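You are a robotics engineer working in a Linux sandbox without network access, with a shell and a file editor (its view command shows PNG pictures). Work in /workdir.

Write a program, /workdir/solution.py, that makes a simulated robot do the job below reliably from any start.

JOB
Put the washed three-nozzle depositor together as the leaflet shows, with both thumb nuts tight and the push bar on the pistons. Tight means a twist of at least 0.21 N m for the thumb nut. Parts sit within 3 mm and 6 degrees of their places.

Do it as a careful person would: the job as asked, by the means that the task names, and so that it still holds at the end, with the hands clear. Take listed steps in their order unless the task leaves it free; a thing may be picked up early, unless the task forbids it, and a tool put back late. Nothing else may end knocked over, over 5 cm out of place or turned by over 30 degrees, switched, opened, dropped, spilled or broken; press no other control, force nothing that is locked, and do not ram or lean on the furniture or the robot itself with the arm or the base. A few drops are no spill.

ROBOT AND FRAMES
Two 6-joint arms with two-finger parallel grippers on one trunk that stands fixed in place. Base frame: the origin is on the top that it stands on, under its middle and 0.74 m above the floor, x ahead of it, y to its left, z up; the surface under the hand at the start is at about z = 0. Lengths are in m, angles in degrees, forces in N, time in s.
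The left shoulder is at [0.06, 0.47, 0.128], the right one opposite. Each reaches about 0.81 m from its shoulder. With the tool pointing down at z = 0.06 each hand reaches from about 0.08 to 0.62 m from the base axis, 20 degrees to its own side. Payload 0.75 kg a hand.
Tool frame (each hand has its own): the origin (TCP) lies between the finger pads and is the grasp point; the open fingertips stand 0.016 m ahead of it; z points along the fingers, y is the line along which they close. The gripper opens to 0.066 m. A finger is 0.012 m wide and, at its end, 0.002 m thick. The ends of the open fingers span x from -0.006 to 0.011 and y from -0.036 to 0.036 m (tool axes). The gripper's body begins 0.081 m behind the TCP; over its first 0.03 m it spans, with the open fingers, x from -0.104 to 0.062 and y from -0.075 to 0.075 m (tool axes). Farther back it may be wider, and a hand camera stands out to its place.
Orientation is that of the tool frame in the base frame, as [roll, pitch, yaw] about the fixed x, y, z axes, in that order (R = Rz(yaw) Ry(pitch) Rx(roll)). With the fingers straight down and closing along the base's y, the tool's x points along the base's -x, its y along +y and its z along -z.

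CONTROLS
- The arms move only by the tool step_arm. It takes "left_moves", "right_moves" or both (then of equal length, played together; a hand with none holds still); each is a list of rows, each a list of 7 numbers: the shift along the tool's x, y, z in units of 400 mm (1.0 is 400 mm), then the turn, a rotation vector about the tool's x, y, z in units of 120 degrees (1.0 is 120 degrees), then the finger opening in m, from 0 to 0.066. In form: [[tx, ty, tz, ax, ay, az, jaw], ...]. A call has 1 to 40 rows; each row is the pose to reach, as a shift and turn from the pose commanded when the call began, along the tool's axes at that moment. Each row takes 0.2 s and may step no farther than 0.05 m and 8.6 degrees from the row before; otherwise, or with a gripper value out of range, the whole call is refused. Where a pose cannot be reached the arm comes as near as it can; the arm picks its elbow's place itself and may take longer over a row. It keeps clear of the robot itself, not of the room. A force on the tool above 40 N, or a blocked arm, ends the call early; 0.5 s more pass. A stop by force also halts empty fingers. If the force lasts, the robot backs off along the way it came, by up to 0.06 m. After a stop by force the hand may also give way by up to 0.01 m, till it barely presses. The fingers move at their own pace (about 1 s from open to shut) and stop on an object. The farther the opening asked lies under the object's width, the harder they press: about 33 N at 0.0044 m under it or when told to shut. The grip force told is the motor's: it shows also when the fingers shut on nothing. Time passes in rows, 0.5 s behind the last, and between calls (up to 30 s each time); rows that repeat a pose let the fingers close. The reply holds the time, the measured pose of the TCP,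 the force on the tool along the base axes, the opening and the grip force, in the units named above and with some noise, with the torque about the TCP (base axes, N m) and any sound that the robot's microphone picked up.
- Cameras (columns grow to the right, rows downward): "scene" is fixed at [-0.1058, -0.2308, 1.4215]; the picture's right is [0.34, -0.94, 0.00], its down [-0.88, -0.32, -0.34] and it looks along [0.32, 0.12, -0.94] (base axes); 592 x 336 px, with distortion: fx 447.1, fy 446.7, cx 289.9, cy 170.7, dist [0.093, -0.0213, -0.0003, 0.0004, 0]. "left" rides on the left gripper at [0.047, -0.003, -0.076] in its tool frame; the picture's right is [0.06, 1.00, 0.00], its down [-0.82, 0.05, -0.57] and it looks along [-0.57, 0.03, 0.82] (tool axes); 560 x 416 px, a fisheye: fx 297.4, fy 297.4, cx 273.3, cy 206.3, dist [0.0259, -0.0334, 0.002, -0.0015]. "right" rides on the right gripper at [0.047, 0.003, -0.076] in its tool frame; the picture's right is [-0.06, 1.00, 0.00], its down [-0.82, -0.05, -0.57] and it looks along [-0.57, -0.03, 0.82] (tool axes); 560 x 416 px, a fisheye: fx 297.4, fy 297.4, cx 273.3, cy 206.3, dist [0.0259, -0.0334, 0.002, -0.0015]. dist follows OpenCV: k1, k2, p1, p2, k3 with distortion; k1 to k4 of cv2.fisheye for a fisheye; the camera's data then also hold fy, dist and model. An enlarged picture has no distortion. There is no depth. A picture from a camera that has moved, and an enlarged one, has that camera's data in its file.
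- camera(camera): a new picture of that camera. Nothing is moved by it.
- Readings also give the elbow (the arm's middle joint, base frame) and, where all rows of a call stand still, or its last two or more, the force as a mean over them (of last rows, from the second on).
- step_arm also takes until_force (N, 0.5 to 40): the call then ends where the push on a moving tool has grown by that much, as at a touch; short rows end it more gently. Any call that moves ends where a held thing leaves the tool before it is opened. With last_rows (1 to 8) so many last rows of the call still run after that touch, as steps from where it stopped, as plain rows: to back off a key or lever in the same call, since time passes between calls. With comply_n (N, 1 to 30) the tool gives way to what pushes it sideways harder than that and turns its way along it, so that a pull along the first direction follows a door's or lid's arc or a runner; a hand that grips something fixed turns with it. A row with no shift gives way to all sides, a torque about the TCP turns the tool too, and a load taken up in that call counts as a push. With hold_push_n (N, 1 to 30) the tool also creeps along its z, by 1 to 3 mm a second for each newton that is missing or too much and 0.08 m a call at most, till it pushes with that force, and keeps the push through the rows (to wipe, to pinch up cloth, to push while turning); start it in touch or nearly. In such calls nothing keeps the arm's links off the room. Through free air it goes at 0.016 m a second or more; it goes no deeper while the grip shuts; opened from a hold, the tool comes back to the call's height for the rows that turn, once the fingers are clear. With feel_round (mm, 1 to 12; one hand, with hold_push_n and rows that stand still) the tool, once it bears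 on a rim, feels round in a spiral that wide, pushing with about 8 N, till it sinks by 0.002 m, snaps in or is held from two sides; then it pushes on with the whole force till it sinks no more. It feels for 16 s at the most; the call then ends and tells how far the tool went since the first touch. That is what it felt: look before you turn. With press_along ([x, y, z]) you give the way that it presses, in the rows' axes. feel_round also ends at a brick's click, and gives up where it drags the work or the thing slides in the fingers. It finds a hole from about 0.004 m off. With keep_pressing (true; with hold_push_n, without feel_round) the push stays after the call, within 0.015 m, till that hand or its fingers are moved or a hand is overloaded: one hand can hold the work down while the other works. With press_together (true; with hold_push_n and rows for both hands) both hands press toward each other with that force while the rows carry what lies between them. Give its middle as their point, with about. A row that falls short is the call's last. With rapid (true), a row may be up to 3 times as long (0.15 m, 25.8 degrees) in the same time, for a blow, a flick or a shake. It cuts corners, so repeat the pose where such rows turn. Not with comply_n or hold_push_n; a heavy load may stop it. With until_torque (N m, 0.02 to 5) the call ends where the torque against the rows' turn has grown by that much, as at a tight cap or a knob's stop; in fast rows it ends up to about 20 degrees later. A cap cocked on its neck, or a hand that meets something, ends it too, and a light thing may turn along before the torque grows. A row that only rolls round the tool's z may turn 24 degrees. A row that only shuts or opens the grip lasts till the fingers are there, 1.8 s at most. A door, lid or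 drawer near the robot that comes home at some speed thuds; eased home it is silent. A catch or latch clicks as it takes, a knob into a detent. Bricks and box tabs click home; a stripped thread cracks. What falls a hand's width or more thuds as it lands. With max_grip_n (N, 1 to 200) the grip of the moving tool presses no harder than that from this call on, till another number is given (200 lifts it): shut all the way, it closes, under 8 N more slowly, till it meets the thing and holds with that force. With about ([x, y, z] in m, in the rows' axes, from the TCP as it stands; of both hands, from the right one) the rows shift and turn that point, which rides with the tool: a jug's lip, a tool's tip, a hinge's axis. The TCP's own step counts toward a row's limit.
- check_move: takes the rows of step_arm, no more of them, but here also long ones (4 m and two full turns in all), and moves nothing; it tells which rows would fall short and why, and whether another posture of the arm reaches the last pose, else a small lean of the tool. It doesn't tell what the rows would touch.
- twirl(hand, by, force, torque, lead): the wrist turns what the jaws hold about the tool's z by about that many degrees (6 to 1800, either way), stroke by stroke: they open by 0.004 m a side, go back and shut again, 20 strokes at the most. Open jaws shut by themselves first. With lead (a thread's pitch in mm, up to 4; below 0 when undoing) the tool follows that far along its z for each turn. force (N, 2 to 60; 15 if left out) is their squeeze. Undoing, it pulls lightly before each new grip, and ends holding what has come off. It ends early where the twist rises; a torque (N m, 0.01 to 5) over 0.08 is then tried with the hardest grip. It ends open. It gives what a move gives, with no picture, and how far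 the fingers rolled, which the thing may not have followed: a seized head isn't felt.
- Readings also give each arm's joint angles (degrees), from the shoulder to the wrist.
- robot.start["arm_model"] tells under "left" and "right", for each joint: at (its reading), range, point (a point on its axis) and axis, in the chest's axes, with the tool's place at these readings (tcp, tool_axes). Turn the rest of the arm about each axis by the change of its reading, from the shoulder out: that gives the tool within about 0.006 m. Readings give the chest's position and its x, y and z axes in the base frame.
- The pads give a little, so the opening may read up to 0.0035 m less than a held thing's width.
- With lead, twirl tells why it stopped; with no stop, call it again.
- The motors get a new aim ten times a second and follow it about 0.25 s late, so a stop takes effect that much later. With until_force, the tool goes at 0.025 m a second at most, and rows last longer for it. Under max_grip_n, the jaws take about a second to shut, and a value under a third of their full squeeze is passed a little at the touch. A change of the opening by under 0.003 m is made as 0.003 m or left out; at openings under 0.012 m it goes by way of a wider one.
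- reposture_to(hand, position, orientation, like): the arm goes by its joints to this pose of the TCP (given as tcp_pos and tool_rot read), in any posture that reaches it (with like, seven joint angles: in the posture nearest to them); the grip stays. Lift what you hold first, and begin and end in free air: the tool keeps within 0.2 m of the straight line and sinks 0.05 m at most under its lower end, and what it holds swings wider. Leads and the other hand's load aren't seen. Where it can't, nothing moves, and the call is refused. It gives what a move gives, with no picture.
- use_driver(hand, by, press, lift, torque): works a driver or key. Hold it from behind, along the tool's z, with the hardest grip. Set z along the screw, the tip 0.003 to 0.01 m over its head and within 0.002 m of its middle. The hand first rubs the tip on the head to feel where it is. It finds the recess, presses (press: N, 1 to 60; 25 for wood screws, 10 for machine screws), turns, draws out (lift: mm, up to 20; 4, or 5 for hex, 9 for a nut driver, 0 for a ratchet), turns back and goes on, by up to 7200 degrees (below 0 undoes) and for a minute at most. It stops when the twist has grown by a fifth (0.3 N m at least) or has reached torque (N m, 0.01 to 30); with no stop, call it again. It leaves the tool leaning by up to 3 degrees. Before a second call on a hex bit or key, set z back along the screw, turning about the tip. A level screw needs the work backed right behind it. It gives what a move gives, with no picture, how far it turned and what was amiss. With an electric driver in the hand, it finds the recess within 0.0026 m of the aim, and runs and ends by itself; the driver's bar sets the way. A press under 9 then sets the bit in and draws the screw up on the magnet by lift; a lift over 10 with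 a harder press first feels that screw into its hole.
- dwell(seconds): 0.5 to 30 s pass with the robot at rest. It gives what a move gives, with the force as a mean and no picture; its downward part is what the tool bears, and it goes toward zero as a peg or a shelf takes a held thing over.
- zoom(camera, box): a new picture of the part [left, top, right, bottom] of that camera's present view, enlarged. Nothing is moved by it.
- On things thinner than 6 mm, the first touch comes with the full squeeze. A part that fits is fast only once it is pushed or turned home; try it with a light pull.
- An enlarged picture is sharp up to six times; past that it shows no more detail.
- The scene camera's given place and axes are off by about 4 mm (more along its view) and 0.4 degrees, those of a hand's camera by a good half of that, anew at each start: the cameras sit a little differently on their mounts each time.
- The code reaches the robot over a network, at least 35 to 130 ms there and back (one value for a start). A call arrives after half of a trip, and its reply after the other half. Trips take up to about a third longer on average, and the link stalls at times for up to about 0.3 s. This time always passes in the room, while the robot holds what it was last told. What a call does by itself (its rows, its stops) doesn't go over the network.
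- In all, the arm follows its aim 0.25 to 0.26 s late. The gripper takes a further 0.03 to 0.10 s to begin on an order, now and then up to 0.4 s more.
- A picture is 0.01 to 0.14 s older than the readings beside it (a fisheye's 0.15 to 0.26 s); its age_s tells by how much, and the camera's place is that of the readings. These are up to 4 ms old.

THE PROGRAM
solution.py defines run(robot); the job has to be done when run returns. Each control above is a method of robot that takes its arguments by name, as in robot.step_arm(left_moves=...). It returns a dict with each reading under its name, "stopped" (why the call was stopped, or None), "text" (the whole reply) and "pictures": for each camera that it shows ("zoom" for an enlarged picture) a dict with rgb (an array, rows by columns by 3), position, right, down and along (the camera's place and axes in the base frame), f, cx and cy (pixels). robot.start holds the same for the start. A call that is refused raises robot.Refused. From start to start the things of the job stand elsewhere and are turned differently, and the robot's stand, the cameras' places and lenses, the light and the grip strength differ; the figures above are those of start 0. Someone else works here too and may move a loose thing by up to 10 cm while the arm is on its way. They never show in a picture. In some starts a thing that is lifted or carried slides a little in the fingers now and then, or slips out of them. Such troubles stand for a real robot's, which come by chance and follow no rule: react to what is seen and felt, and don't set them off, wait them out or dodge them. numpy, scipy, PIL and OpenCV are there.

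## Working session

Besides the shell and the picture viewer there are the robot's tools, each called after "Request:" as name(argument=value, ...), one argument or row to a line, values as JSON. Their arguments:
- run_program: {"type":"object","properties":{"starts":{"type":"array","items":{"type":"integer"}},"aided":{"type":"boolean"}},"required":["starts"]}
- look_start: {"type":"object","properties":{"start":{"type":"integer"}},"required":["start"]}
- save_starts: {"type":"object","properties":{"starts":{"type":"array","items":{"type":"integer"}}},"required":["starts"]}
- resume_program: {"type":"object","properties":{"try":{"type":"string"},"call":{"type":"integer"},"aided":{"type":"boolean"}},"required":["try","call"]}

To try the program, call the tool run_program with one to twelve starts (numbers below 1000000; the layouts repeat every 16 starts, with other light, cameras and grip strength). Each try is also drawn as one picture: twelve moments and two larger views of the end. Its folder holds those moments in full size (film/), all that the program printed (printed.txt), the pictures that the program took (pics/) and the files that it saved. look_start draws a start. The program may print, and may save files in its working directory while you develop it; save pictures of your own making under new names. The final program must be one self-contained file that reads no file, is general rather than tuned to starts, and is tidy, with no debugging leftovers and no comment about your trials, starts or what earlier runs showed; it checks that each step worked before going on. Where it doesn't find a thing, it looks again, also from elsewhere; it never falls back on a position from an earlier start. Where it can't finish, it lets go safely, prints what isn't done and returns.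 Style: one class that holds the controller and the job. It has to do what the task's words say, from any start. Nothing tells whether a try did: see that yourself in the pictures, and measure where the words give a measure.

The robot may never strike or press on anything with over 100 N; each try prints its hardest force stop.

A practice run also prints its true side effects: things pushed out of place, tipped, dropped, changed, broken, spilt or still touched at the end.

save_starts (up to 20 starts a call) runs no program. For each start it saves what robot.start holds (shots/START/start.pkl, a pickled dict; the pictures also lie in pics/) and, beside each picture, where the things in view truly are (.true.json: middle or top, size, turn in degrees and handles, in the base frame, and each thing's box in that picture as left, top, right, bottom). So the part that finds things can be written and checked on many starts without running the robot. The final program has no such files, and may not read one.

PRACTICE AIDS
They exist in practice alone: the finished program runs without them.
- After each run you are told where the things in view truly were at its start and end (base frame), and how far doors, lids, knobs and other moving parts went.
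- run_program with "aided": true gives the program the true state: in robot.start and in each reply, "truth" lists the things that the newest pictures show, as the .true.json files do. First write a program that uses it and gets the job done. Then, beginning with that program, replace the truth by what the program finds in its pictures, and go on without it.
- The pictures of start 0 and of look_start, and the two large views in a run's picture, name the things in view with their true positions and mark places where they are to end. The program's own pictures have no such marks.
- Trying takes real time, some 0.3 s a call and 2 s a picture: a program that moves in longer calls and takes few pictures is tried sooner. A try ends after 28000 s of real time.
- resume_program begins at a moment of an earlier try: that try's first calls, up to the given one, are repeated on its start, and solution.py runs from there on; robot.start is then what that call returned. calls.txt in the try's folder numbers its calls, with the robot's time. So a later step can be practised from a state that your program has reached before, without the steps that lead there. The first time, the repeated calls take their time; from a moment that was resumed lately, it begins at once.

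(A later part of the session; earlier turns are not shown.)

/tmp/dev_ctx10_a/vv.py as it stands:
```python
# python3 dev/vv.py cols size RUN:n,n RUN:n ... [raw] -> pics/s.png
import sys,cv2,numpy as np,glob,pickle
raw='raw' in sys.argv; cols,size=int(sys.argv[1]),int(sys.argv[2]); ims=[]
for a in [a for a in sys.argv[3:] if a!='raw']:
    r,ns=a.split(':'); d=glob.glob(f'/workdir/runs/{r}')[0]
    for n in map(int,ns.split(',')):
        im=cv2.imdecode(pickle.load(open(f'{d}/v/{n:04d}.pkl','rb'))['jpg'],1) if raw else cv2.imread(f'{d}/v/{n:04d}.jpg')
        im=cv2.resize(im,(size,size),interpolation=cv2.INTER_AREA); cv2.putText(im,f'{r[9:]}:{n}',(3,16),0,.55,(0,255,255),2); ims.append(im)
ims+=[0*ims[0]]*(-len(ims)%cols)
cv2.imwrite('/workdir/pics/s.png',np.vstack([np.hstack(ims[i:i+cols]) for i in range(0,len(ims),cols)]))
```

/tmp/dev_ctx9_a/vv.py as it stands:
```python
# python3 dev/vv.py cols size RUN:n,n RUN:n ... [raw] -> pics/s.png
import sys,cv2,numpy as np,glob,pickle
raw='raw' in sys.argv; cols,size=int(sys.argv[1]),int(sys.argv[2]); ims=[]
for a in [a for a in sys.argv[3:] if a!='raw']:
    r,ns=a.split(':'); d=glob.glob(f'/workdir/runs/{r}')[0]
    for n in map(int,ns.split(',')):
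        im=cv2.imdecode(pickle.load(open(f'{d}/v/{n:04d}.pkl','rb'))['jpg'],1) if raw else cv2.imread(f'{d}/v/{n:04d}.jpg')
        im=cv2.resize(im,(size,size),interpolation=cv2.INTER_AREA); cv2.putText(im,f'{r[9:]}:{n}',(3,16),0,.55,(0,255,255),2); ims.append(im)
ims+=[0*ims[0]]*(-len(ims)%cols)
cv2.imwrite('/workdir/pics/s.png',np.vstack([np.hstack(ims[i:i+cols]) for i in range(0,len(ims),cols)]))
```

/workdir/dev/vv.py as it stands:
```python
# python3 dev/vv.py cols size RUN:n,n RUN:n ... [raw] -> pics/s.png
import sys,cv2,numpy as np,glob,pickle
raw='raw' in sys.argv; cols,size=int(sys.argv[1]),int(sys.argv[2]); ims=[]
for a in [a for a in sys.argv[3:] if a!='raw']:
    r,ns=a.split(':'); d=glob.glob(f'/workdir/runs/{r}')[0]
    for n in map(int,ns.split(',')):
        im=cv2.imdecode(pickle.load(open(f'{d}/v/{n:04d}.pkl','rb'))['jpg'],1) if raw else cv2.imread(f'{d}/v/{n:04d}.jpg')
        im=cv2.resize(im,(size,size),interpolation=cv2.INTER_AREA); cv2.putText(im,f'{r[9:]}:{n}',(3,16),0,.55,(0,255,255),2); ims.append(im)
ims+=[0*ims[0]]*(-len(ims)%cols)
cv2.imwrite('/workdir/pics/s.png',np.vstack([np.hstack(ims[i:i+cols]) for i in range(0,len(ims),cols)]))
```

```bash
cd /workdir && cat dev/i_find.py dev/j_job.py dev/k_run.py
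```

```text
    # ------------------------------------------------------------ finding things

    def stand_over(self, point):
        """Have a free hand look down at a point, from another side than of late; gives its arm, or None if neither can."""
        point = np.clip(point, (0.02, -0.5, 0), (0.6, 0.56, 0.15))
        used = [way for spot, way in self.looks[-30:] if np.linalg.norm((spot - point)[:2]) < 0.05]
        tilt, heading, roll = np.radians(box((2, 15, 30, 42), range(0, 360, 30), range(0, 360, 30))).T
        R = about(Z, heading) @ about(Y, -tilt) @ about(Z, roll - heading) @ DOWN
        tools = poses(point + R[..., 2] * (OVERLOOK - point[2]) / R[:, 2:, 2] - R[..., 0] * 0.047, R)
        cost = 1.5 * tilt ** 2 + 0.3 * np.sin(roll) ** 2 + sum(2 * np.exp(-((R[..., 2] - way) ** 2).sum(axis=1) / 0.12) for way in used)
        best = Record(cost=np.inf, arm=None)
        for arm in [arm for arm in self.arms if not arm.held]:
            q = self.joints(arm, tools)
            total = cost + 0.3 * strain(q) + 0.1 * np.abs(q - arm.q).sum(axis=1) + 0.3 * arm.parked
            few = np.argsort(total)[:250]
            total = total[few] + np.where(self.clearance(arm, q[few], hand_balls(WIDE_OPEN), 0.02).min(axis=1) < 1, np.inf, 0)
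            if total.min() < best.cost:
                k = few[total.argmin()]
                best = Record(cost=total.min(), arm=arm, q=q[k], way=R[k, :, 2])
        if best.arm:
            self.looks.append((point, best.way))
            best.arm.jaw = WIDE_OPEN * MM
            self.travel(best.arm, best.q)
        return best.arm

    def overview(self, arm):
        """A picture of all that the fingers don't hide."""
        return self.view(arm, apply(self.where(arm.camera), 0.3 * np.array(box((-0.72, 0.72), (-1.5, -0.06), (1,)))), 0)

    def sight(self, view):
        """What a view shows that isn't known yet, once the landmarks in it have told where its camera was."""
        arm = view.arm
        self.recall(view)
        for thing in [thing for thing in self.things if thing.form.name in LANDMARKS]:
            self.measure(view, arm, thing, (0,) if self.frame else (0, 0.1 * ARM_ERROR, ARM_ERROR), arm)
        self.measure(view, arm, arm.hand)
        sight = sight_of(view, self.where(arm.camera), [(self.where(arm), arm.hand.form.solids), (np.eye(4), MAST.solids + BASES.solids)])
        for thing in self.things:
            explain(sight, self.where(thing), thing.form)
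        return sight

    def scene(self):
        return [(self.where(thing), thing.form) for thing in self.things]

    def missing(self, form):
        return KINDS[form].count - sum(thing.form is form for thing in self.things)

    def study(self, views):
        """Search the views for whatever is missing: large things first, and among the rest always the surest."""
        for forms, sure in ((DRAINERS, -1), ((LEAFLET, FRAME), 0), (PARTS, 0.6), (PARTS, 0.5), (PARTS, 0)):
            sights, found = [self.sight(view) for view in views if any(map(self.missing, forms))], {}
            while sights:
                for form in forms:
                    if self.missing(form) and form not in found:
                        found[form] = [each for each in search(form, sights, self.scene(), self.rng, self.phantoms)[:1] if each.merit > sure]
                if not any(found.values()):
                    break
                best = max(sum(found.values(), []), key=lambda each: each.merit)
                self.adopt(best)
                for sight in sights:
                    explain(sight, best.fit.pose, best.form)
                found = {form: each for form, each in found.items()
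                         if not each or gaps(apply(each[0].pose, form.corners), best.pose, best.form, 0.02).min() > 0.01}
        self.rest()

    def adopt(self, found):
        form, T = found.form, found.fit.pose
        if form in DRAINERS:
            view = found.sights[0].view
            self.recall(view)
            found.fit.seen_at = self.where(view.arm.camera) @ inverse(found.sights[0].camera) @ found.fit.seen_at
            self.absorb(view.arm, self.new_thing(form, found.pose, spread_of((20, 20, 0.1), (0.03, 0.03, 5))), found.fit)
        elif form in FURNITURE:
            thing = self.new_thing(form, flat_pose(*T[:2, 3], yaw_of(T)), spread_of((2, 2, 0.1), (0.03, 0.03, 1)))
            self.frame = thing if form is FRAME else self.frame
        else:
            self.new_thing(form, T, spread_of(2, 4) if found.free else spread_of((1.5, 1.5, 0.5), (0.2, 0.2, 1.5)))

    def review(self, views, thing):
        """If a large thing doesn't show where it was, search for it nearby."""
        supports = []
        for view in views:
            self.recall(view)
            supports.append(self.measure(view, view.arm, thing, self.slacks(thing)))
        if not any(supports) or max(filter(None, supports)) > SEEN:
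            return
        self.things.remove(thing)
        found = search(thing.form, [self.sight(view) for view in views], self.scene(), self.rng)
        self.things.append(thing)
        if found and found[0].fit.support > SEEN and np.linalg.norm((found[0].fit.pose - thing.pose)[:2, 3]) < 0.15:
            T = found[0].fit.pose
            turned_round = thing.form is FRAME and T[:3, 0] @ thing.pose[:3, 0] < 0
            self.assume(thing, flat_pose(*T[:2, 3], yaw_of(T) + np.pi * turned_round), spread_of((3, 3, 0.1), (0.03, 0.03, 1.5)))

    def overviews(self, points):
        return [self.overview(arm) for arm in map(self.stand_over, points) if arm]

    def survey(self, near=None):
        """Look round afresh near a point, and while that leaves something missing, over the whole table and at what is unexplained."""
        views, followed = [], []
        for spots in [SPOTS if near is None else [near * (1, 1, 0)] * 3, SPOTS, SPOTS]:
            views += self.overviews(spots)
            for thing in [thing for thing in self.things if thing.form.name not in LANDMARKS and thing.parent is None]:
                if spots is SPOTS or thing.form in PARTS and np.linalg.norm((self.where(thing)[:3, 3] - near)[:2]) < 0.15:
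                    self.forget(thing)
            for thing in [thing for thing in self.things if thing.form in FURNITURE]:
                self.review(views, thing)
            self.study(views)
            for _ in range(4 if spots is SPOTS else 1):
                if (lead := self.lead(views, followed)) is not None:
                    followed.append(lead)
                    self.study(self.overviews([lead] * 3))
            if not any(map(self.missing, KINDS)):
                return
        if not self.frame:
            raise Setback("the frame can't be found")
        if self.missing(NUT):
            self.search_shade(views)

    def lead(self, views, followed):
        """The place, apart from those followed up already, where the colours most suggest a missing part; None if there is none."""
        if not self.frame or not any(map(self.missing, PARTS)):
            return None
        sights = [self.sight(view) for view in views]
        hints = [found for form in filter(self.missing, PARTS) for found in colour_search(form, sights, self.scene(), self.rng)]
        self.rest()
        for found in sorted(hints, key=lambda each: -each.area * each.fill):
            middle = apply(found.pose, Z * found.form.height / 2)
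            if found.fill > 0.2 and borne(found.form, found.pose, self.scene()) and all(np.linalg.norm(middle - old) > 0.06 for old in followed):
                return middle
        return None

    def search_shade(self, views):
        """In deep shade, as under the rack, a nut shows its colour but no edges."""
        for found in colour_search(NUT, [self.sight(view) for view in views], self.scene(), self.rng):
            if found.pose[2, 2] > 0.999 and found.fill > (0.2 if self.overhung(NUT, found.pose) else 0.55):
                self.new_thing(NUT, found.pose, spread_of(3, 4))
                break
        self.rest()

    def find_tilt(self, view, arm, nut):
        """A nut's outline is much the same at any tilt, so it is tried at many."""
        camera, T, _ = self.seen_from(arm, nut)
        sights, middle = [Record(view=view, camera=camera, bodies=self.bodies(arm, nut))], apply(T, Z * NUT_MIDDLE)
        guesses = [T] + [pose(middle, turn(Z * heading) @ turn(Y * tilt * DEG)) @ pose(-Z * NUT_MIDDLE)
                         for tilt, count in ((0, 1), (25, 6), (50, 9), (80, 12), (115, 9), (150, 5), (180, 1))
                         for heading in np.arange(count) * 2 * np.pi / count]
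        best = Record(support=0, pose=T)
        for guess in guesses:
            to_origin = carried(middle, guess[:3, 3])
            found = fit(sights, guess, to_origin @ spread_of(2.5, 8) @ to_origin.T, NUT, self.rng)
            if found and found.support > best.support:
                best = found
        if best.support > WELL_SEEN:
            self.assume(nut, axial_pose(best.pose[:3, 3], best.pose[:3, 2]), spread_of(1, 1.5))

    # ------------------------------------------------------------ the frame

    def stud_costs(self, T):
        """For frame poses T: how hard it is for each arm to turn a nut on each stud."""
        tops = np.stack([(T @ (x * MM, 0, 0.172, 1))[..., :3] for x in STUDS], axis=-2)
        q = np.stack([self.joints(arm, poses(tops, DOWN)) for arm in self.arms])
        near_trunk = ((0.19 - np.linalg.norm(tops[..., :2], axis=-1)).clip(0) / 0.04) ** 2
        return 2 * strain(q * (1, 1, 1, 1, 1, 0)) + near_trunk

    def awkwardness(self, T):
        """For frame poses T: a cost of putting on the nuts, which lie on the left, and the plate and bar, on the right."""
        left, right = self.stud_costs(T)
        cost = np.minimum(left, right + 0.4).sum(axis=-1)
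        for form, height in ((PLATE, 0.175), (BAR, 0.215)):
            grips = GRIPS[form.name]
            tools = T[:, None, None] @ pose(Z * height) @ spins_of(form)[:, None] @ np.array([grip.tool for grip in grips])
            left, right = [(strain(self.joints(arm, tools)) + [grip.cost for grip in grips]).min(axis=(1, 2)) for arm in self.arms]
            cost += np.minimum(left + 2 * RELAY, right)
        return np.minimum(cost, 100)

    def frame_move(self):
        """A plan to slide the frame to where the hands can work on it with ease; None if it had better stay."""
        T, grips = self.where(self.frame), GRIPS[FRAME.name]
        start = np.array([*T[:2, 3], yaw_of(T)])
        goals = np.array(box(np.arange(0.18, 0.35, 0.015), np.arange(-0.02, 0.09, 0.015), start[2] + np.radians(np.arange(-100, 101, 10))))

        def flat(rows):
            return poses(rows * (1, 1, 0), about(Z, rows[..., 2]))

        costs = self.awkwardness(flat(goals)) + 0.8 + np.abs(goals - start) @ (2, 2, 0.4)
        own = np.array([grip.cost for grip in grips])
        least, best = self.awkwardness(T[None])[0], None
        for k in np.argsort(costs)[:400]:
            if costs[k] >= least:
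                break
            path = flat(np.linspace(start, goals[k], 8))
            room = self.room_for(self.frame, path)
            if room.min() < min(room[0], 0.012) or room[-1] < 0.015:
                continue
            tools = path[:, None, None] @ spins_of(FRAME)[:, None] @ np.array([grip.tool for grip in grips])
            for arm in self.arms:
                q = self.joints(arm, tools)
                cost = costs[k] + 30 * max(0.04 - room[-1], 0) + 0.3 * strain(q).max(axis=0) + own + self.bad_luck(tools[0])
                cost[(np.abs(np.diff(q, axis=0)).max(axis=(0, -1)) > 0.6) | (np.abs(q[..., 5]).max(axis=0) > 140 * DEG)] = np.inf
                fine = cost < least
                if fine.any():
                    cost[fine] += np.where(self.clearance(arm, q[0, fine], hand_balls(WIDE_OPEN)).min(axis=-1) < 0.8, np.inf, 0)
                spin, g = np.unravel_index(cost.argmin(), cost.shape)
                if cost[spin, g] < least:
                    least, best = cost[spin, g], Record(thing=self.frame, arm=arm, grip=grips[g], stance=T, tool=tools[0, spin, g],
                                                        end=tools[-1, spin, g], seat=Record(pose=path[-1], on_frame=False))
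        return best

    def slide_frame(self, plan):
        """Ease the frame's weight and slide it. It twists in the fingers, so it is looked at and the hand goes on."""
        arm, frame, nominal = plan.arm, self.frame, self.frame.pose
        self.line(arm, shifted(self.where(arm), Z * 0.008))
        for _ in range(3):
            if self.line(arm, self.tool_over(plan, 0.008), step=0.004):
                break
            to_origin = carried(plan.grip.pinch, frame.pose[:3, 3])
            upright = self.where(arm)[2, :3]
            twist = spread_of((10, 2, 3), 1.5)
            twist[3:, 3:] += np.outer(upright, upright) * (12 * DEG) ** 2
            self.loosen(frame, to_origin @ twist @ to_origin.T)
            self.look(arm, [frame])
            miss = step_between(self.where(frame), self.where(frame) @ inverse(frame.pose) @ inverse(self.where(arm))
                                @ self.tool_over(plan, 0) @ frame.pose)
            if np.linalg.norm(miss[:2]) < 0.006 and abs(miss[5]) < 4 * DEG:
                break
        T = self.where(frame)
        T = flat_pose(*T[:2, 3], yaw_of(T))
        self.line(arm, shifted(self.where(arm), -Z * 0.008))
        self.line(arm, T @ inverse(nominal))
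        self.let_go(arm)
        self.assume(frame, T, spread_of((3, 3, 0.1), (0.03, 0.03, 3)))
        if not self.look(arm, [frame])[0]:
            raise Setback("the frame isn't where it was put")

    def set_frame(self):
        for _ in range(4):
            plan = self.frame_move()
            if plan is None:
                return
            if self.pick(plan):
                self.slide_frame(plan)

    # ------------------------------------------------------------ the nuts

    def roll(self, arm, by, step=23 * DEG, axis=0.0, lead=0.0, **options):
        """Turn the wrist about a line along the tool's z, at x = axis, advancing by lead for each turn."""
        while abs(by) > 1e-6:
            part = np.clip(by, -min(170 * DEG, 39 * step), min(170 * DEG, 39 * step))
            angles = np.linspace(0, part, 2 + int(abs(part) / step))[1:]
            stopped = self.send(arm, poses(X * axis + Z * lead * angles[:, None] / (2 * np.pi), about(Z, angles)) @ pose(-X * axis), **options)
            if stopped:
                return stopped
            by -= part
        return None

    def reach_nut(self, seat):
        """Put the open fingers of the better arm round a nut; gives the arm and the wrist's free range."""
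        nut, side = seat.thing, int(seat.pose[0, 3] > 0)
        arm = self.arms[np.argmin(self.stud_costs(self.where(self.frame))[:, side])]
        self.trouble = self.where(nut)[:3, 3]
        rolls = np.radians(np.arange(-160, 161, 10))
        q = np.tile(self.joints(arm, pose(self.place(seat)[:3, 3] + Z * NUT_GRIP, DOWN)), (len(rolls), 1))
        q[:, 5] = rolls
        below = [thing for thing in self.things if self.frame in (thing, thing.parent)]
        free = np.isfinite(strain(q)) & (self.clearance(arm, q, hand_balls(44), ignore=below).min(axis=1) > 0.5)
        runs = np.flatnonzero(np.diff(np.r_[False, free, False])).reshape(-1, 2) - (0, 1)
        if not len(runs) or np.diff(runs).max() < 6:
            raise Setback("a stud is out of reach")
        first, last = rolls[runs[np.diff(runs).argmax()]]
        q = self.joints(arm, pose(self.where(nut)[:3, 3] + Z * (NUT_GRIP + 0.028), DOWN))
        arm.jaw = 44 * MM
        self.travel(arm, np.r_[q[:5], first].clip(LOWEST, HIGHEST))
        self.centre_on(arm, seat, 0, 0.02, 2 * MM)
        self.line(arm, shifted(self.where(arm), -Z * 0.018))
        return arm, first, last

    def centre_on(self, arm, seat, axis, above, tolerance):
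        """Look at the frame, which creeps while the nuts are turned, and set the hand upright over a nut."""
        self.loosen(self.frame, self.slacks(self.frame)[0])
        self.look_at_seat(arm, seat)
        R = self.where(arm)[:3, :3]
        goal = pose(self.where(seat.thing)[:3, 3] + Z * (NUT_GRIP + above), swing(R[:, 2], -Z) @ R) @ pose(-X * axis)
        self.line(arm, goal)
        self.settle(arm, goal, np.zeros(3), np.array([1, 1, 1.6]) * tolerance)

    def stroke(self, arm, seat, first, by, force, **options):
        """Take a nut anew at that roll of the wrist and turn it down; gives why the turn ended early, if it did."""
        nut, axis = seat.thing, (PAD_MIDDLE if force > 10 else 1.5) * MM
        self.grip(arm, 40 * MM)
        self.roll(arm, first - arm.aim[5])
        self.centre_on(arm, seat, axis, 0, 0.7 * MM)
        self.grip(arm, 0, force)
        if not 24 * MM < arm.opening < 32 * MM:
            raise Setback("the fingers missed a thumb nut")
        before = arm.q[5]
        stopped = self.roll(arm, by, axis=axis, lead=PITCH, **options)
        nut.pose[2, 3] = max(nut.pose[2, 3] - 0.985 * PITCH * (arm.q[5] - before) / (2 * np.pi), seat.pose[2, 3])
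        return stopped

    def leave_nut(self, arm):
        self.grip(arm, 44 * MM)
        self.line(arm, shifted(self.where(arm), Z * 0.028))

    def run_down(self, seat):
        """Turn a nut, by count, till just short of the plate, which one nut alone would tip up."""
        arm, first, last = self.reach_nut(seat)
        near_enough = 0.1 * MM
        while (gap := seat.thing.pose[2, 3] - seat.pose[2, 3] - 0.4 * MM) > near_enough:
            if self.stroke(arm, seat, first, min(last - first, gap / PITCH * 2 * np.pi), 10, until_torque=0.15):
                near_enough += 0.7 * MM
        self.leave_nut(arm)

    def tighten(self, seat, twist):
        """Turn a nut on till the wrist, which adds its own friction, reads that twist, or a little less if the fingers keep slipping."""
        arm, first, last = self.reach_nut(seat)
        by, enough = min(last - first - 30 * DEG, 150 * DEG), twist
        for _ in range(int(6 * np.pi / by) + 1):
            if not self.stroke(arm, seat, first, by, 200, step=4 * DEG, until_torque=max(twist - 0.1, 0.1)):
                continue
            peak = 0
            for _ in range(12):
                held = min(arm.twist, self.steady_twist(arm))
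                peak = max(peak, held)
                if arm.opening < EMPTY or held < peak - 0.08:
                    break
                if held >= enough:
                    return self.leave_nut(arm)
                self.roll(arm, 2 * DEG, axis=PAD_MIDDLE * MM)
            enough = max(0.94 * enough, 0.85 * twist)
        self.leave_nut(arm)
        raise Setback("a thumb nut doesn't come tight")

    def steady_twist(self, arm):
        self.rest()
        return arm.twist

    # ------------------------------------------------------------ the job

    def next_move(self, form, empty):
        """The part to take next and its seat: first any that is on the frame, else for the seat farthest from the parts."""
        things = [thing for thing in self.things if thing.form is form and thing not in [seat.thing for seat in self.seats]]
        if not things:
            raise Setback(f"a {form.name} is missing")
        for thing in things:
            if gaps(apply(self.where(thing), form.corners), self.where(self.frame), FRAME, 0.01).min() < 0.004 or thing.parent:
                return thing, min(empty, key=lambda seat: np.linalg.norm((self.place(seat) - self.where(thing))[:2, 3]))
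        side = np.sign(sum(self.where(thing)[1, 3] for thing in things))
        seat = min(empty, key=lambda seat: side * self.place(seat)[1, 3])
        return min(things, key=lambda thing: self.route(thing, seat, False).cost), seat

    def install(self, form):
        """Fill the seats for one kind of part, and look them over once more."""
        seats = [seat for seat in self.seats if seat.form is form]
        for _ in range(20):
            empty = [seat for seat in seats if not seat.thing]
            if not empty:
                arm = self.stand_over(self.where(self.frame)[:3, 3] + Z * seats[0].pose[2, 3])
                if all(self.check_seat(seat, seat.thing, arm) for seat in seats):
                    return
                continue
            thing, seat = self.next_move(form, empty)
            if thing.parent and self.check_seat(seat, thing):
                continue
            plan = self.route(thing, seat, not thing.parent)
            if not np.isfinite(plan.cost):
                self.trouble, seat.tries = self.where(thing)[:3, 3], seat.tries + bool(thing.parent)
                if not thing.parent and not (form in (NOZZLE, NUT) and self.drag_out(thing)):
                    self.push_out(thing)
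                raise Setback(f"a {form.name} is out of reach")
            if not self.pick(plan):
                continue
            self.bring(plan)
            if plan.seat is seat:
                seat.tries += 1
                self.check_seat(seat, thing, plan.arm)
            else:
                self.check_rest(plan)
        raise Setback(f"a {form.name} won't sit right")

    def recover(self):
        """Let things come to rest, free the hands and look round again."""
        self.rest(2)
        for arm in self.arms:
            arm.grasp = arm.opening
            if arm.held and (arm.held is self.frame or arm.opening < EMPTY or self.seat_round(arm.held, -2 * MM)):
                self.trouble = self.where(arm.held)[:3, 3]
                self.let_go(arm)
            elif arm.held:
                self.lift(arm)
                self.survey(self.trouble)
                self.put_aside(arm)
            elif arm.jaw == 0:
                self.leave_nut(arm)
        for thing in self.things:
            if thing.parent is None and (seat := self.seat_round(thing, 0.03)):
                self.assume(thing, seat.pose, spread_of(1, 1), self.frame)
        self.survey(self.trouble)

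    def put_aside(self, arm):
        """Set the held part down on the table, if need be at the tilt that it was taken at."""
        thing, index = arm.held, self.arms.index(arm)
        k = GRIPS[thing.form.name].index(thing.grip)
        for tilts in (RESTING_TILTS[thing.form], (round(angle(thing.stance[:3, 2], Z) / DEG),)):
            options = [(self.holds(thing, rest.pose, 0.04, [thing]), rest) for rest in self.rests(thing, tilts)]
            (cost, tools), rest = min(options, key=lambda option: option[0][0][index, k] + 2 * option[1].cost - 3 * min(option[1].pose[0, 3], 0.2))
            if np.isfinite(cost[index, k]):
                plan = Record(arm=arm, thing=thing, seat=rest, end=tools[index, k])
                self.travel(arm, self.joints(arm, self.tool_over(plan, 0.04)))
                self.lower(plan)
                break
        self.trouble = self.where(thing)[:3, 3]
        self.let_go(arm)

    def persist(self, step):
        """Do a step, taking stock after each setback; False if it fails time and again."""
        for attempt in range(10):
            try:
                if attempt:
                    self.recover()
                step()
                return True
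            except (Setback, self.robot.Refused) as setback:
                print(f"Setback: {setback}.")
                self.mishaps, self.tried = self.mishaps + self.tried, []
        return False

    def steps(self):
        first, second = [seat for seat in self.seats if seat.form is NUT]
        return [("finding the parts", self.survey),
                ("standing the frame within reach", self.set_frame),
                ("the nozzles", lambda: self.install(NOZZLE)),
                ("the barrels", lambda: self.install(BARREL)),
                ("the clamp plate", lambda: self.install(PLATE)),
                ("the thumb nuts", lambda: self.install(NUT)),
                ("running down the first nut", lambda: self.run_down(first)),
                ("running down the second nut", lambda: self.run_down(second)),
                ("snugging the second nut", lambda: self.tighten(second, SNUG)),
                ("tightening the first nut", lambda: self.tighten(first, TIGHT)),
                ("tightening the second nut", lambda: self.tighten(second, TIGHT)),
                ("the pistons", lambda: self.install(PISTON)),
                ("the push bar", lambda: self.install(BAR))]

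    def assemble(self):
        steps = self.steps()
        while steps and self.persist(steps[0][1]):
            steps.pop(0)
        self.persist(self.stand_clear)
        print("Not done: " + ", ".join(name for name, _ in steps) + "." if steps else "The depositor is put together.")

    def stand_clear(self):
        if any(arm.jaw == 0 for arm in self.arms):
            raise Setback("a hand is still shut")
        for arm in self.arms:
            self.park(arm)


def run(robot):
    DepositorJob(robot).assemble()
```

Request:
resume_program(
  try="037_start53",
  call=233,
  aided=true,
)

```text
start 53: the program ran to its end; ended at 1901 s after 680 calls; force stops 0; side effects: none; picture: runs/042_start53/film.png
truly, at the start (base frame, m): depositor frame middle [0.277, 0.025, 0.086], turned 157.0 degrees; depositor nozzle middle [0.278, 0.362, 0.04], turned -90.0 degrees; depositor barrel middle [0.448, 0.384, 0.019], turned -89.0 degrees; depositor piston middle [0.358, -0.135, 0.074], turned 170.0 degrees; depositor nozzle middle [0.278, 0.3, 0.04], turned -90.0 degrees; depositor barrel middle [0.2, 0.451, 0.02], turned 176.0 degrees; depositor piston middle [0.418, -0.346, 0.066], turned -32.0 degrees; depositor nozzle middle [0.278, 0.239, 0.04], turned -90.0 degrees; depositor barrel middle [0.395, 0.144, 0.02], turned 10.0 degrees; depositor piston middle [0.357, -0.367, 0.074], turned 156.0 degrees; clamp plate middle [0.218, -0.25, 0.024], turned -90.0 degrees; push bar middle [0.294, -0.25, 0.027], turned -90.0 degrees; thumb nut middle [0.23, 0.318, 0.017], turned 88.0 degrees; thumb nut middle [0.256, 0.19, 0.01], turned -56.0 degrees; piston drainer middle [0.29, -0.25, 0.01], turned -90.0 degrees; depositor leaflet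 middle [0.564, 0.053, 0.133], turned -93.0 degrees
truly, at the end (base frame, m): depositor frame middle [0.195, 0.022, 0.086], turned 117.0 degrees; depositor nozzle middle [0.169, 0.072, 0.054], turned -125.0 degrees; depositor barrel middle [0.449, 0.433, 0.02], turned -91.0 degrees; depositor piston middle [0.358, -0.135, 0.074], turned 170.0 degrees; depositor nozzle middle [0.22, -0.027, 0.054], turned 116.0 degrees; depositor barrel middle [0.2, 0.451, 0.02], turned 176.0 degrees; depositor piston middle [0.418, -0.346, 0.066], turned -32.0 degrees; depositor nozzle middle [0.195, 0.022, 0.054], turned 46.0 degrees; depositor barrel middle [0.395, 0.144, 0.02], turned 10.0 degrees; depositor piston middle [0.357, -0.367, 0.074], turned 156.0 degrees; clamp plate middle [0.218, -0.25, 0.024], turned -90.0 degrees; push bar middle [0.294, -0.25, 0.027], turned -90.0 degrees; thumb nut middle [0.228, 0.319, 0.017], turned 89.0 degrees; thumb nut middle [0.256, 0.191, 0.01], turned -55.0 degrees; barrel drainer middle [0.288, 0.302, 0.024], turned -90.0 degrees; piston drainer middle [0.29, -0.25, 0.01], turned -90.0 degrees
Setback: resumed.
Setback: the nozzle is no longer where it was.
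Setback: the nozzle is no longer where it was.
Setback: the nozzle is no longer where it was.
Setback: a nozzle is out of reach.
Setback: a nozzle is missing.
Setback: a nozzle is missing.
Setback: a nozzle is missing.
done True
```

```bash
cd /workdir && cat lg.sh sb.sh; cat dev/z_dev.py | head -130
```

```text
#!/bin/bash
# lg.sh RUN from to [v]: short log between two call numbers
awk -v a=${2:-0} -v b=${3:-99999} '{ if (match($0,/^ *\[[0-9]+[] ]/)) {m=substr($0,RSTART,RLENGTH); gsub(/[^0-9]/,"",m); n=m+0} if ($1=="view") n=$2+0; if (n>=a && n<=b) print }' /workdir/runs/$1*/log.txt | ( [ -n "$4" ] && cat || grep -v '^  view' ) | sed 's/true \[/T[/; s/  */ /g; s/ r[0-9]* c[0-9]*\]/]/; s/; the commanded pose is now the measured one//' | grep -v "^ \['" | cut -c1-${W:-260}
#!/bin/bash
# sb.sh RUN [n]: each setback with the last PICK before and the view after it
W=400 /workdir/lg.sh $1 0 99999 v | awk '/PICK/{p=$0} /^ view/{if (w) print substr($0,1,170)} {w=0} /SETBACK/{ if ($0 !~ /missing|out of reach/) {print substr(p,1,125); print substr($0,1,90); w=1} }' | sed 's/SETBACK Setback//' | head -${2:-30}


# ================================================================ development only
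import pickle, os, time, traceback
def one_thread():
    import ctypes
    cv2.setNumThreads(1)
        for n in ('openblas_set_num_threads','openblas_set_num_threads64_','scipy_openblas_set_num_threads64_','scipy_openblas_set_num_threads'):
            try: getattr(ctypes.CDLL(l),n)(1)
            except Exception: pass
try: one_thread()
except Exception: pass
np.set_printoptions(suppress=True, linewidth=200, precision=2)
SHAPES={'depositor frame':FRAME,'depositor nozzle':NOZZLE,'depositor barrel':BARREL,'depositor piston':PISTON,'clamp plate':PLATE,'push bar':BAR,'thumb nut':NUT,'barrel drainer':LEFT_DRAINER,'piston drainer':RIGHT_DRAINER,'depositor leaflet':LEAFLET}
GRIPID={id(g):(n,k) for n in GRIPS for k,g in enumerate(GRIPS[n])}
def true_pose(t):
    R=turn(Z*t['yaw']*DEG)@turn(X*t['tilt']*DEG); return pose(np.array(t['centre'])-R[:,2]*t['size'][2]/2,R)
LOG=open('log.txt','w'); REC=open('rec.pkl','wb')
def log(*a,**k): print(*a,file=LOG,flush=True)
class Spy:
    def __init__(s,r): s.r=r; s.start=r.start; s.Refused=r.Refused; s.n=0; s.last=r.start; s.truth=r.start.get('truth'); s.clock=0
    def __getattr__(s,name):
        def call(**k):
            s.n+=1; out=getattr(s.r,name)(**k); s.last=out; s.clock=out.get('clock',s.clock)
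            if out.get('pictures'): s.picture=list(out['pictures'].values())[0]; s.truth=out.get('truth')
            if out.get('stopped') or 'sound' in out['text'] or 'short' in out['text'] or name=='twirl':
                log(f'  [{s.n}] {name}:',' | '.join(l for l in out['text'].split('\n') if not l.startswith(('left_','right_','chest','left joints','right joints','clock','truth')))[:600])
            return out
        return call
class Dev(DepositorJob):
    def __init__(s,robot):
        s.shot=None; s.t0=time.time(); s.cpu0=time.process_time(); os.makedirs('v',exist_ok=True)
        if 'scene' in (robot.start.get('pictures') or {}): super().__init__(Spy(robot))
        else: s.robot=Spy(robot)
    def say(s,*a): log(f'[{s.robot.n} t{s.robot.clock:.0f} r{time.time()-s.t0:.0f} c{time.process_time()-s.cpu0:.0f}]',*a,flush=True)
    def flush(s):
        if s.shot is None: return
        n,arm,v,p,items,cam,notes=s.shot; s.shot=None
        im=p['rgb'].copy(); bodies=[(T,f.solids) for T,f in items]
        for T,f in items:
            at=project(v,cam,apply(T,f.edges[visible_edges(v,cam,T,f.edges,bodies,pitch=6,most=500),:3]))[0]
            for x,y in at: cv2.circle(im,(int(x*16),int(y*16)),12,(0,255,0),-1,cv2.LINE_AA,4)
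        cv2.imwrite(f'v/{n:04d}.jpg',im[...,::-1],[1,85])
        pickle.dump(dict({k:x for k,x in p.items() if k!='rgb'},n=n,hand=arm,items=[(T,f.name) for T,f in items],cam=cam,truth=s.robot.truth,**s.extra,jpg=cv2.imencode('.jpg',p['rgb'][...,::-1],[1,96])[1]),open(f'v/{n:04d}.pkl','wb'))
        log(f'  view {n} {arm} f{v.f:.0f}',' '.join(notes),flush=True)
    def note_view(s,arm,text=None):
        n,a,v,p,_,_,notes=s.shot
        s.shot=(n,a,v,p,[(s.where(t),t.form) for t in s.things+[arm.hand]],s.where(arm.camera),notes+([text] if text else []))
        s.extra=dict(q=arm.q,errors=arm.errors.copy(),opening=arm.opening,tool=s.where(arm),mount=arm.camera.pose,held=arm.held and arm.held.form.name)
    def view(s,arm,*a,**k):
        s.flush(); v=super().view(arm,*a,**k); s.shot=(s.robot.n,arm.name,v,s.robot.picture,None,None,[]); s.note_view(arm); return v
    def take(s,reply): s.flush(); return super().take(reply)
    def send(s,arm,moves,**o):
        r=super().send(arm,moves,**o); l=s.robot.last
        pickle.dump(dict(n=s.robot.n,arm=arm.name,aim=arm.aim,q=arm.q,F=arm.force,M=l[arm.name+'_ft_torque'],stopped=r,o=o),REC); REC.flush()
        if 'hold_push_n' in o: log('  ',l['text'].split('clock')[0][:400],[x for x in l['text'].split('\n') if not x.startswith(('left','right','chest','clock','truth'))])
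        return r
    def measure(s,view,arm,thing,*a,**k):
        rel=lambda: inverse(s.where(arm.camera))@s.where(thing)
        before=rel(); r=super().measure(view,arm,thing,*a,**k); after=rel()
        if r is not None and s.shot and s.shot[2] is view:
            rot=angle(before[:3,2],after[:3,2]) if thing.form.round else np.linalg.norm(step_between(before,after)[3:])
            s.note_view(arm,f'{thing.form.name[:8]}:{r:.2f}({np.linalg.norm(after[:3,3]-before[:3,3])*1e3:.1f},{rot/DEG:.1f})')
        return r
    def versus(s,thing):
        T=s.where(thing); c=T[:3,3]+T[:3,2]*thing.form.height/2
        ts=[t for t in s.robot.truth or [] if t['name'] in SHAPES and SHAPES[t['name']].name==thing.form.name]
        if not ts: return ''
        t=min(ts,key=lambda t:np.linalg.norm(c-t['centre'])); return f"{thing.form.name} est {c*1e3} tilt {angle(T[:3,2],Z)/DEG:.1f} yaw {yaw_of(T)/DEG:.1f} true {t['centre']} tilt {t['tilt']} yaw {t['yaw']}"
    def save(s,name='state.pkl'):
        s.flush(); d={k:v for k,v in s.__dict__.items() if k not in('robot','shot','t0','cpu0','extra')}
        P=pickle.Pickler(open(name,'wb')); P.persistent_id=lambda o: 'Record' if o is Record else GRIPID[id(o)] if id(o) in GRIPID else o.name if isinstance(o,Record) and hasattr(o,'edges') and (o.name=='hand' or o in SHAPES.values()) else None; P.dump(d); s.say('saved',name)
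    def load(s,name):
        U=type('U',(pickle.Unpickler,),{'find_class':lambda u,m,n:Record if n in('SimpleNamespace','Record') else pickle.Unpickler.find_class(u,m,n)})(open(name,'rb')); U.persistent_load=lambda n:Record if n=='Record' else GRIPS[n[0]][n[1]] if isinstance(n,tuple) else {f.name:f for f in list(SHAPES.values())+[hand_shape(66)]}[n]; s.phantoms=[]; s.__dict__.update(U.load()); [vars(t).setdefault('leeway',1) for t in s.nodes]; s.take(s.robot.start)
    def survey(s,near=None):
        s.say('SURVEY',None if near is None else near*1e3); s.seen_truth={}
        super().survey(near); s.say('surveyed; missing',[f.name for f in KINDS if s.missing(f)])
    def overview(s,arm):
        v=super().overview(arm); s.seen_truth.update({(t['name'],tuple(np.round(t['centre'],2))):t for t in s.robot.truth or []}); return v
    def adopt(s,c):
        super().adopt(c); form=c.form; t=s.things[-1]; T=s.where(t); m=apply(T,Z*form.height/2)
        ts=[x for x in s.seen_truth.values() if SHAPES.get(x['name']) is form]; x=min(ts,key=lambda x:np.linalg.norm(m-x['centre']),default=None)
        log('  found %s %s tilt %.0f sup %.2f fill %.2f'%(form.name,np.round(m*1e3).astype(int),angle(T[:3,2],Z)/DEG,c.fit.support,c.fill),x and '| off %.0f tilt %.0f'%(np.linalg.norm(m-x['centre'])*1e3,x['tilt']))
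    def line(s,arm,goal,*a,**k):
        r=super().line(arm,goal,*a,**k); p=getattr(s,'tracing',None)
        if p: LOG.write('(%.1f %.1f %.1f|%d) '%(*(inverse(s.place(p.seat))@s.where(p.thing))[:3,3]*1e3,arm.force[2]))
        return r
    def pass_over(s,arm,goal):
        s.lacks=[]
        try: super().pass_over(arm,goal)
        finally:
            if min(s.lacks)>0 or len(s.lacks)>8: s.say('LACK %.2f'%min(s.lacks),len(s.lacks),arm.held and arm.held.form.name)
    def lack_of_room(s,*a): s.lacks.append(super().lack_of_room(*a)); return s.lacks[-1]
    def reach_in(s,arm,T): s.say('REACH_IN',arm.name,arm.jaw,T[:3,3]*1e3,T[:3,2]); super().reach_in(arm,T)
    def lead(s,*a):
        p=super().lead(*a)
        if p is not None: s.say('LEAD',p*1e3)
        return p
    def lower(s,p):
        s.tracing=p
        try: super().lower(p)
        finally: s.tracing=None
        s.say('lowered %.1f'%(s.height(p)*1e3),'elbow %.0f'%(p.arm.q[2]/DEG))
    def pick(s,p):
        s.say('PICK',p.thing.form.name,p.arm.name,'tilt %.0f'%(p.grip.tilt/DEG),'z %.0f'%(apply(p.grip.tool,p.grip.pinch)[2]*1e3),'cost %.2f'%getattr(p,'cost',0),'from',p.stance[:3,3]*1e3,'%.0f'%(angle(p.stance[:3,2],Z)/DEG),'to',s.place(p.seat)[:3,3]*1e3,'' if p.seat.on_frame else 'TABLE %.0f'%(yaw_of(p.seat.pose)/DEG))
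        r=super().pick(p); s.say('picked',r,p.arm.opening); return r
    def check_seat(s,seat,t,arm=None):
        try: return super().check_seat(seat,t,arm)
        finally: s.say('SEAT',seat.thing is t,s.versus(t))
    def recover(s):
        try: super().recover()
        except Exception as e: s.say('SETBACK in recover',repr(e)); raise
    def slide_frame(s,p): super().slide_frame(p); s.say(s.versus(s.frame),'awk',s.awkwardness(s.where(s.frame)[None]))
    def stroke(s,arm,seat,first,by,force,**o):
        r=super().stroke(arm,seat,first,by,force,**o); s.say('stroke',arm.name,'%.0f of %.0f gap %.1f twist %.2f w %.1f'%((arm.q[5]-first)/DEG,by/DEG,seat.thing.pose[2,3]*1e3-150,arm.twist,arm.opening*1e3),s.versus(seat.thing).split('true')[-1]); return r
    def steady_twist(s,arm): a=arm.twist; r=super().steady_twist(arm); LOG.write('tw %.0f %.2f %.2f; '%(arm.q[5]/DEG,a,r)); return r
    def persist(s,step):
        def logged():
            try: step()
            except Exception as e: s.say('SETBACK',repr(e)); s.save(f'sb{s.robot.n}.pkl'); raise
        r=super().persist(logged); s.stepno=getattr(s,'stepno',0)+1; s.save(f'step{s.stepno}.pkl'); return r
def aim(s,arm,x,y,z=0.3,yaw=0,pitch=0):
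    T=pose((x,y,z),turn(Z*yaw*DEG)@turn(-Y*pitch*DEG)@DOWN); s.travel(arm,s.joints(arm,T))
def of(s,form): return [t for t in s.things if t.form.name==form.name]
```

```bash
cd /workdir && W=190 ./lg.sh 042 0 9999 | head -90
```

```text
[0 t0] SETBACK Setback('resumed')
[0 t0] saved sb0.pkl
[3 t435] SURVEY [191.51 23.07 179.39]
[11 t455] LACK 0.13 16 None
 found nozzle [172 27 63] tilt 22 sup 0.43 fill 0.87 | off 14 tilt 72
[14 t459] surveyed; missing []
[14 t459] PICK nozzle right tilt 0 z 38 cost 0.67 from [178.19 33.01 42.34] 22 to [193. 22.42 31.97] 
[16 t471] LACK 0.22 16 None
[18 t472] SETBACK Setback('the nozzle is no longer where it was')
[18 t472] saved sb18.pkl
[19 t475] SURVEY [178.19 33.01 42.34]
 found nozzle [172 21 65] tilt 14 sup 0.48 fill 0.70 | off 15 tilt 72
[30 t496] surveyed; missing []
[30 t496] PICK nozzle left tilt 0 z 38 cost 0.99 from [175.97 18.25 43.73] 14 to [192.69 22.42 31.99] 
[32 t509] LACK 0.00 11 None
[34 t510] SETBACK Setback('the nozzle is no longer where it was')
[34 t510] saved sb34.pkl
[35 t513] SURVEY [175.97 18.25 43.73]
 found nozzle [170 25 82] tilt 164 sup 0.43 fill 0.73 | off 14 tilt 72
[47 t537] surveyed; missing []
[47 t537] PICK nozzle right tilt -135 z 36 cost 11.87 from [174.75 29.06 102.98] 164 to [ 410.21 -464.79 5.14] TABLE 45
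[49 t561] LACK 0.52 16 None
[51 t562] SETBACK Setback('the nozzle is no longer where it was')
[51 t562] saved sb51.pkl
[52 t565] SURVEY [174.75 29.06 102.98]
[53 t569] LACK 0.47 16 None
[57 t583] LACK 0.27 16 None
[60 t591] LACK 0.28 16 None
 found nozzle [176 33 67] tilt 59 sup 0.46 fill 0.78 | off 8 tilt 72
[64 t603] surveyed; missing []
[64 t603] PICK nozzle right tilt 15 z 38 cost 1.38 from [188.4 47.32 56.11] 59 to [192.7 23.04 31.99] 
[66 t618] LACK 0.33 16 None
[72 t624] picked True 0.0283
[75 t640] LACK 0.32 16 nozzle
(0.2 0.5 33.4|-5) (-1.0 -0.5 30.4|2) (0.3 1.0 25.4|1) (1.0 0.4 20.0|4) (1.0 0.3 16.6|4) (0.3 0.8 15.3|4) (0.4 0.9 12.0|5) (0.1 0.9 7.8|5) (0.4 0.9 4.9|5) (0.4 0.6 1.2|6) (0.2 0.8 0.7|13) [95
[99 t661] SEAT True nozzle est [192.32 23.27 54. ] tilt 0.0 yaw -63.2 T[0.195, 0.022, 0.054] tilt 0 yaw 46.0
[99 t661] REACH_IN left 0.056 [316.55 294.45 30.63] [-0.34 0. -0.94]
[111 t688] SETBACK Setback('a nozzle is out of reach')
[111 t688] saved sb111.pkl
[112 t690] SURVEY [312.32 315.37 12.54]
 found thumb nut [229 319 16] tilt 0 sup 0.63 fill 0.82 | off 1 tilt 0
 found thumb nut [256 190 9] tilt 7 sup 0.65 fill 0.78 | off 1 tilt 10
[124 t714] LEAD [474.96 432.77 19.62]
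[154 t769] LACK 0.00 9 None
 found leaflet [561 47 133] tilt 0 sup 0.63 fill 0.89 | off 7 tilt 0
 found clamp plate [ 212 -252 24] tilt 0 sup 0.73 fill 0.86 | off 6 tilt 0
 found barrel [203 452 19] tilt 90 sup 0.62 fill 0.87 | off 3 tilt 90
 found barrel [452 430 20] tilt 90 sup 0.61 fill 0.83 | off 4 tilt 90
 found barrel [395 141 20] tilt 90 sup 0.58 fill 0.78 | off 3 tilt 90
 found thumb nut [229 319 16] tilt 0 sup 0.57 fill 0.83 | off 2 tilt 0
 found thumb nut [255 189 9] tilt 10 sup 0.59 fill 0.77 | off 2 tilt 10
 found piston [ 351 -371 74] tilt 0 sup 0.52 fill 0.74 | off 7 tilt 0
 found piston [ 354 -138 74] tilt 0 sup 0.53 fill 0.60 | off 5 tilt 0
 found push bar [ 289 -253 28] tilt 1 sup 0.57 fill 0.87 | off 6 tilt 0
 found piston [ 412 -350 66] tilt 0 sup 0.49 fill 0.58 | off 7 tilt 0
[174 t822] LEAD [433.28 356.02 23.58]
[186 t846] LEAD [ 676.69 -317.58 22. ]
 found leaflet [561 51 133] tilt 0 sup 0.65 fill 0.88 | off 4 tilt 0
 found clamp plate [ 213 -252 24] tilt 0 sup 0.66 fill 0.80 | off 5 tilt 0
 found barrel [395 141 20] tilt 90 sup 0.62 fill 0.75 | off 3 tilt 90
 found barrel [453 430 20] tilt 90 sup 0.68 fill 0.83 | off 5 tilt 90
 found barrel [203 452 18] tilt 90 sup 0.59 fill 0.85 | off 4 tilt 90
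 found thumb nut [229 319 16] tilt 0 sup 0.59 fill 0.80 | off 2 tilt 0
 found thumb nut [256 190 9] tilt 13 sup 0.63 fill 0.76 | off 2 tilt 10
 found push bar [ 289 -253 28] tilt 4 sup 0.64 fill 0.84 | off 6 tilt 0
 found piston [ 351 -371 73] tilt 0 sup 0.56 fill 0.61 | off 7 tilt 0
 found piston [ 355 -138 74] tilt 0 sup 0.49 fill 0.60 | off 4 tilt 0
 found piston [ 412 -350 66] tilt 0 sup 0.52 fill 0.58 | off 7 tilt 0
[241 t978] LEAD [ 675.98 -384.22 22. ]
[252 t1004] surveyed; missing ['nozzle']
[252 t1004] SETBACK Setback('a nozzle is missing')
[252 t1004] saved sb252.pkl
[253 t1006] SURVEY [312.32 315.37 12.54]
 found thumb nut [229 319 16] tilt 0 sup 0.65 fill 0.83 | off 2 tilt 0
 found thumb nut [256 189 8] tilt 0 sup 0.62 fill 0.75 | off 3 tilt 10
[266 t1030] LEAD [434.1 351.53 22.47]
 found leaflet [560 47 133] tilt 0 sup 0.66 fill 0.90 | off 8 tilt 0
 found clamp plate [ 212 -252 23] tilt 0 sup 0.70 fill 0.85 | off 6 tilt 0
 found thumb nut [229 319 16] tilt 0 sup 0.64 fill 0.80 | off 2 tilt 0
 found thumb nut [256 190 9] tilt 13 sup 0.65 fill 0.74 | off 1 tilt 10
 found barrel [203 452 19] tilt 90 sup 0.58 fill 0.81 | off 3 tilt 90
 found barrel [394 141 20] tilt 90 sup 0.57 fill 0.72 | off 3 tilt 90
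 found barrel [453 430 20] tilt 90 sup 0.56 fill 0.80 | off 5 tilt 90
 found push bar [ 289 -254 28] tilt 7 sup 0.62 fill 0.92 | off 6 tilt 0
 found piston [ 351 -371 74] tilt 0 sup 0.50 fill 0.71 | off 8 tilt 0
 found piston [ 354 -138 74] tilt 0 sup 0.53 fill 0.63 | off 5 tilt 0
 found piston [ 412 -350 66] tilt 0 sup 0.49 fill 0.54 | off 8 tilt 0
[316 t1133] LEAD [ 676.91 -318.14 22. ]
[329 t1161] LEAD [ 674.96 -410.35 22. ]
 found leaflet [560 50 133] tilt 0 sup 0.76 fill 0.86 | off 5 tilt 0
```

```bash
cd /workdir && W=190 ./lg.sh 042 330 9999 | grep -v "found \(leaflet\|clamp\|thumb\|barrel\|push\|piston\)" | head -60; ls runs/042_start53/v | grep jpg | tr '\n' ' ' | cut -c1-600
```

```text
[382 t1285] surveyed; missing ['nozzle']
[382 t1285] SETBACK Setback('a nozzle is missing')
[382 t1285] saved sb382.pkl
[383 t1288] SURVEY [312.32 315.37 12.54]
[396 t1315] LEAD [427.09 354.75 23.38]
[446 t1417] LEAD [ 675.43 -311.7 22. ]
[457 t1439] LEAD [ 674.97 -404.74 22. ]
[512 t1577] surveyed; missing ['nozzle']
[512 t1577] SETBACK Setback('a nozzle is missing')
[512 t1577] saved sb512.pkl
[513 t1580] SURVEY [312.32 315.37 12.54]
[526 t1606] LEAD [423.97 348.01 29.22]
[576 t1709] LEAD [ 676.49 -312.95 22. ]
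[587 t1731] LEAD [ 674.46 -406.91 22. ]
 found nozzle [423 358 19] tilt 72 sup 0.42 fill 0.82 | off 8 tilt 72
[638 t1843] surveyed; missing []
[638 t1843] PICK nozzle left tilt -30 z 38 cost 2.19 from [402.47 356.58 12.58] 72 to [167.12 71.98 32.25] 
[647 t1857] picked True 0.0285
(0.3 -0.9 30.8|5) (0.1 -0.4 27.8|6) (0.1 0.2 24.9|5) (-0.2 -0.0 20.8|6) (-0.2 0.1 17.1|5) (-0.3 -0.0 12.6|6) (-0.6 0.0 8.8|5) (-0.8 0.0 5.5|5) (-0.8 -0.0 2.5|6) (-0.6 0.2 0.2|8) (-0.5 0.1 0.
[674 t1891] SEAT True nozzle est [167.94 72.56 54.26] tilt 0.2 yaw -63.1 T[0.169, 0.072, 0.054] tilt 0 yaw -125.0
[677 t1894] SEAT True nozzle est [168.2 72.33 54.26] tilt 0.2 yaw -63.4 T[0.169, 0.072, 0.054] tilt 0 yaw -125.0
[678 t1894] SEAT True nozzle est [193.85 21.34 54.09] tilt 0.2 yaw -63.3 T[0.195, 0.022, 0.054] tilt 0 yaw 46.0
[679 t1894] SEAT True nozzle est [217.74 -28.87 53.92] tilt 0.2 yaw -63.4 T[0.22, -0.027, 0.054] tilt 0 yaw 116.0
[679 t1894] saved step3.pkl
[680 t1901] saved step4.pkl
0006.jpg 0010.jpg 0013.jpg 0018.jpg 0022.jpg 0026.jpg 0029.jpg 0034.jpg 0038.jpg 0042.jpg 0046.jpg 0051.jpg 0055.jpg 0059.jpg 0063.jpg 0068.jpg 0077.jpg 0080.jpg 0084.jpg 0099.jpg 0103.jpg 0115.jpg 0118.jpg 0122.jpg 0128.jpg 0131.jpg 0134.jpg 0138.jpg 0141.jpg 0144.jpg 0147.jpg 0150.jpg 0153.jpg 0156.jpg 0159.jpg 0163.jpg 0166.jpg 0169.jpg 0172.jpg 0178.jpg 0181.jpg 0184.jpg 0190.jpg 0193.jpg 0196.jpg 0202.jpg 0205.jpg 0209.jpg 0212.jpg 0215.jpg 0218.jpg 0222.jpg 0225.jpg 0228.jpg 0231.jpg 0234.jpg 0237.jpg 0244.jpg 0247.jpg 0250.jpg 0257.jpg 0260.jpg 0264.jpg 0270.jpg 0273.jpg 0276.jpg 0280.j
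```

```bash
cd /workdir && python3 dev/vv.py 3 480 042:115,122,178,181,184,270 raw && cat dev/e_find.py
```

```text
Traceback (most recent call last):
  File "/workdir/dev/vv.py", line 5, in <module>
    r,ns=a.split(':'); d=glob.glob(f'/workdir/runs/{r}')[0]
                         ~~~~~~~~~~~~~~~~~~~~~~~~~~~~~~~^^^
IndexError: list index out of range
```

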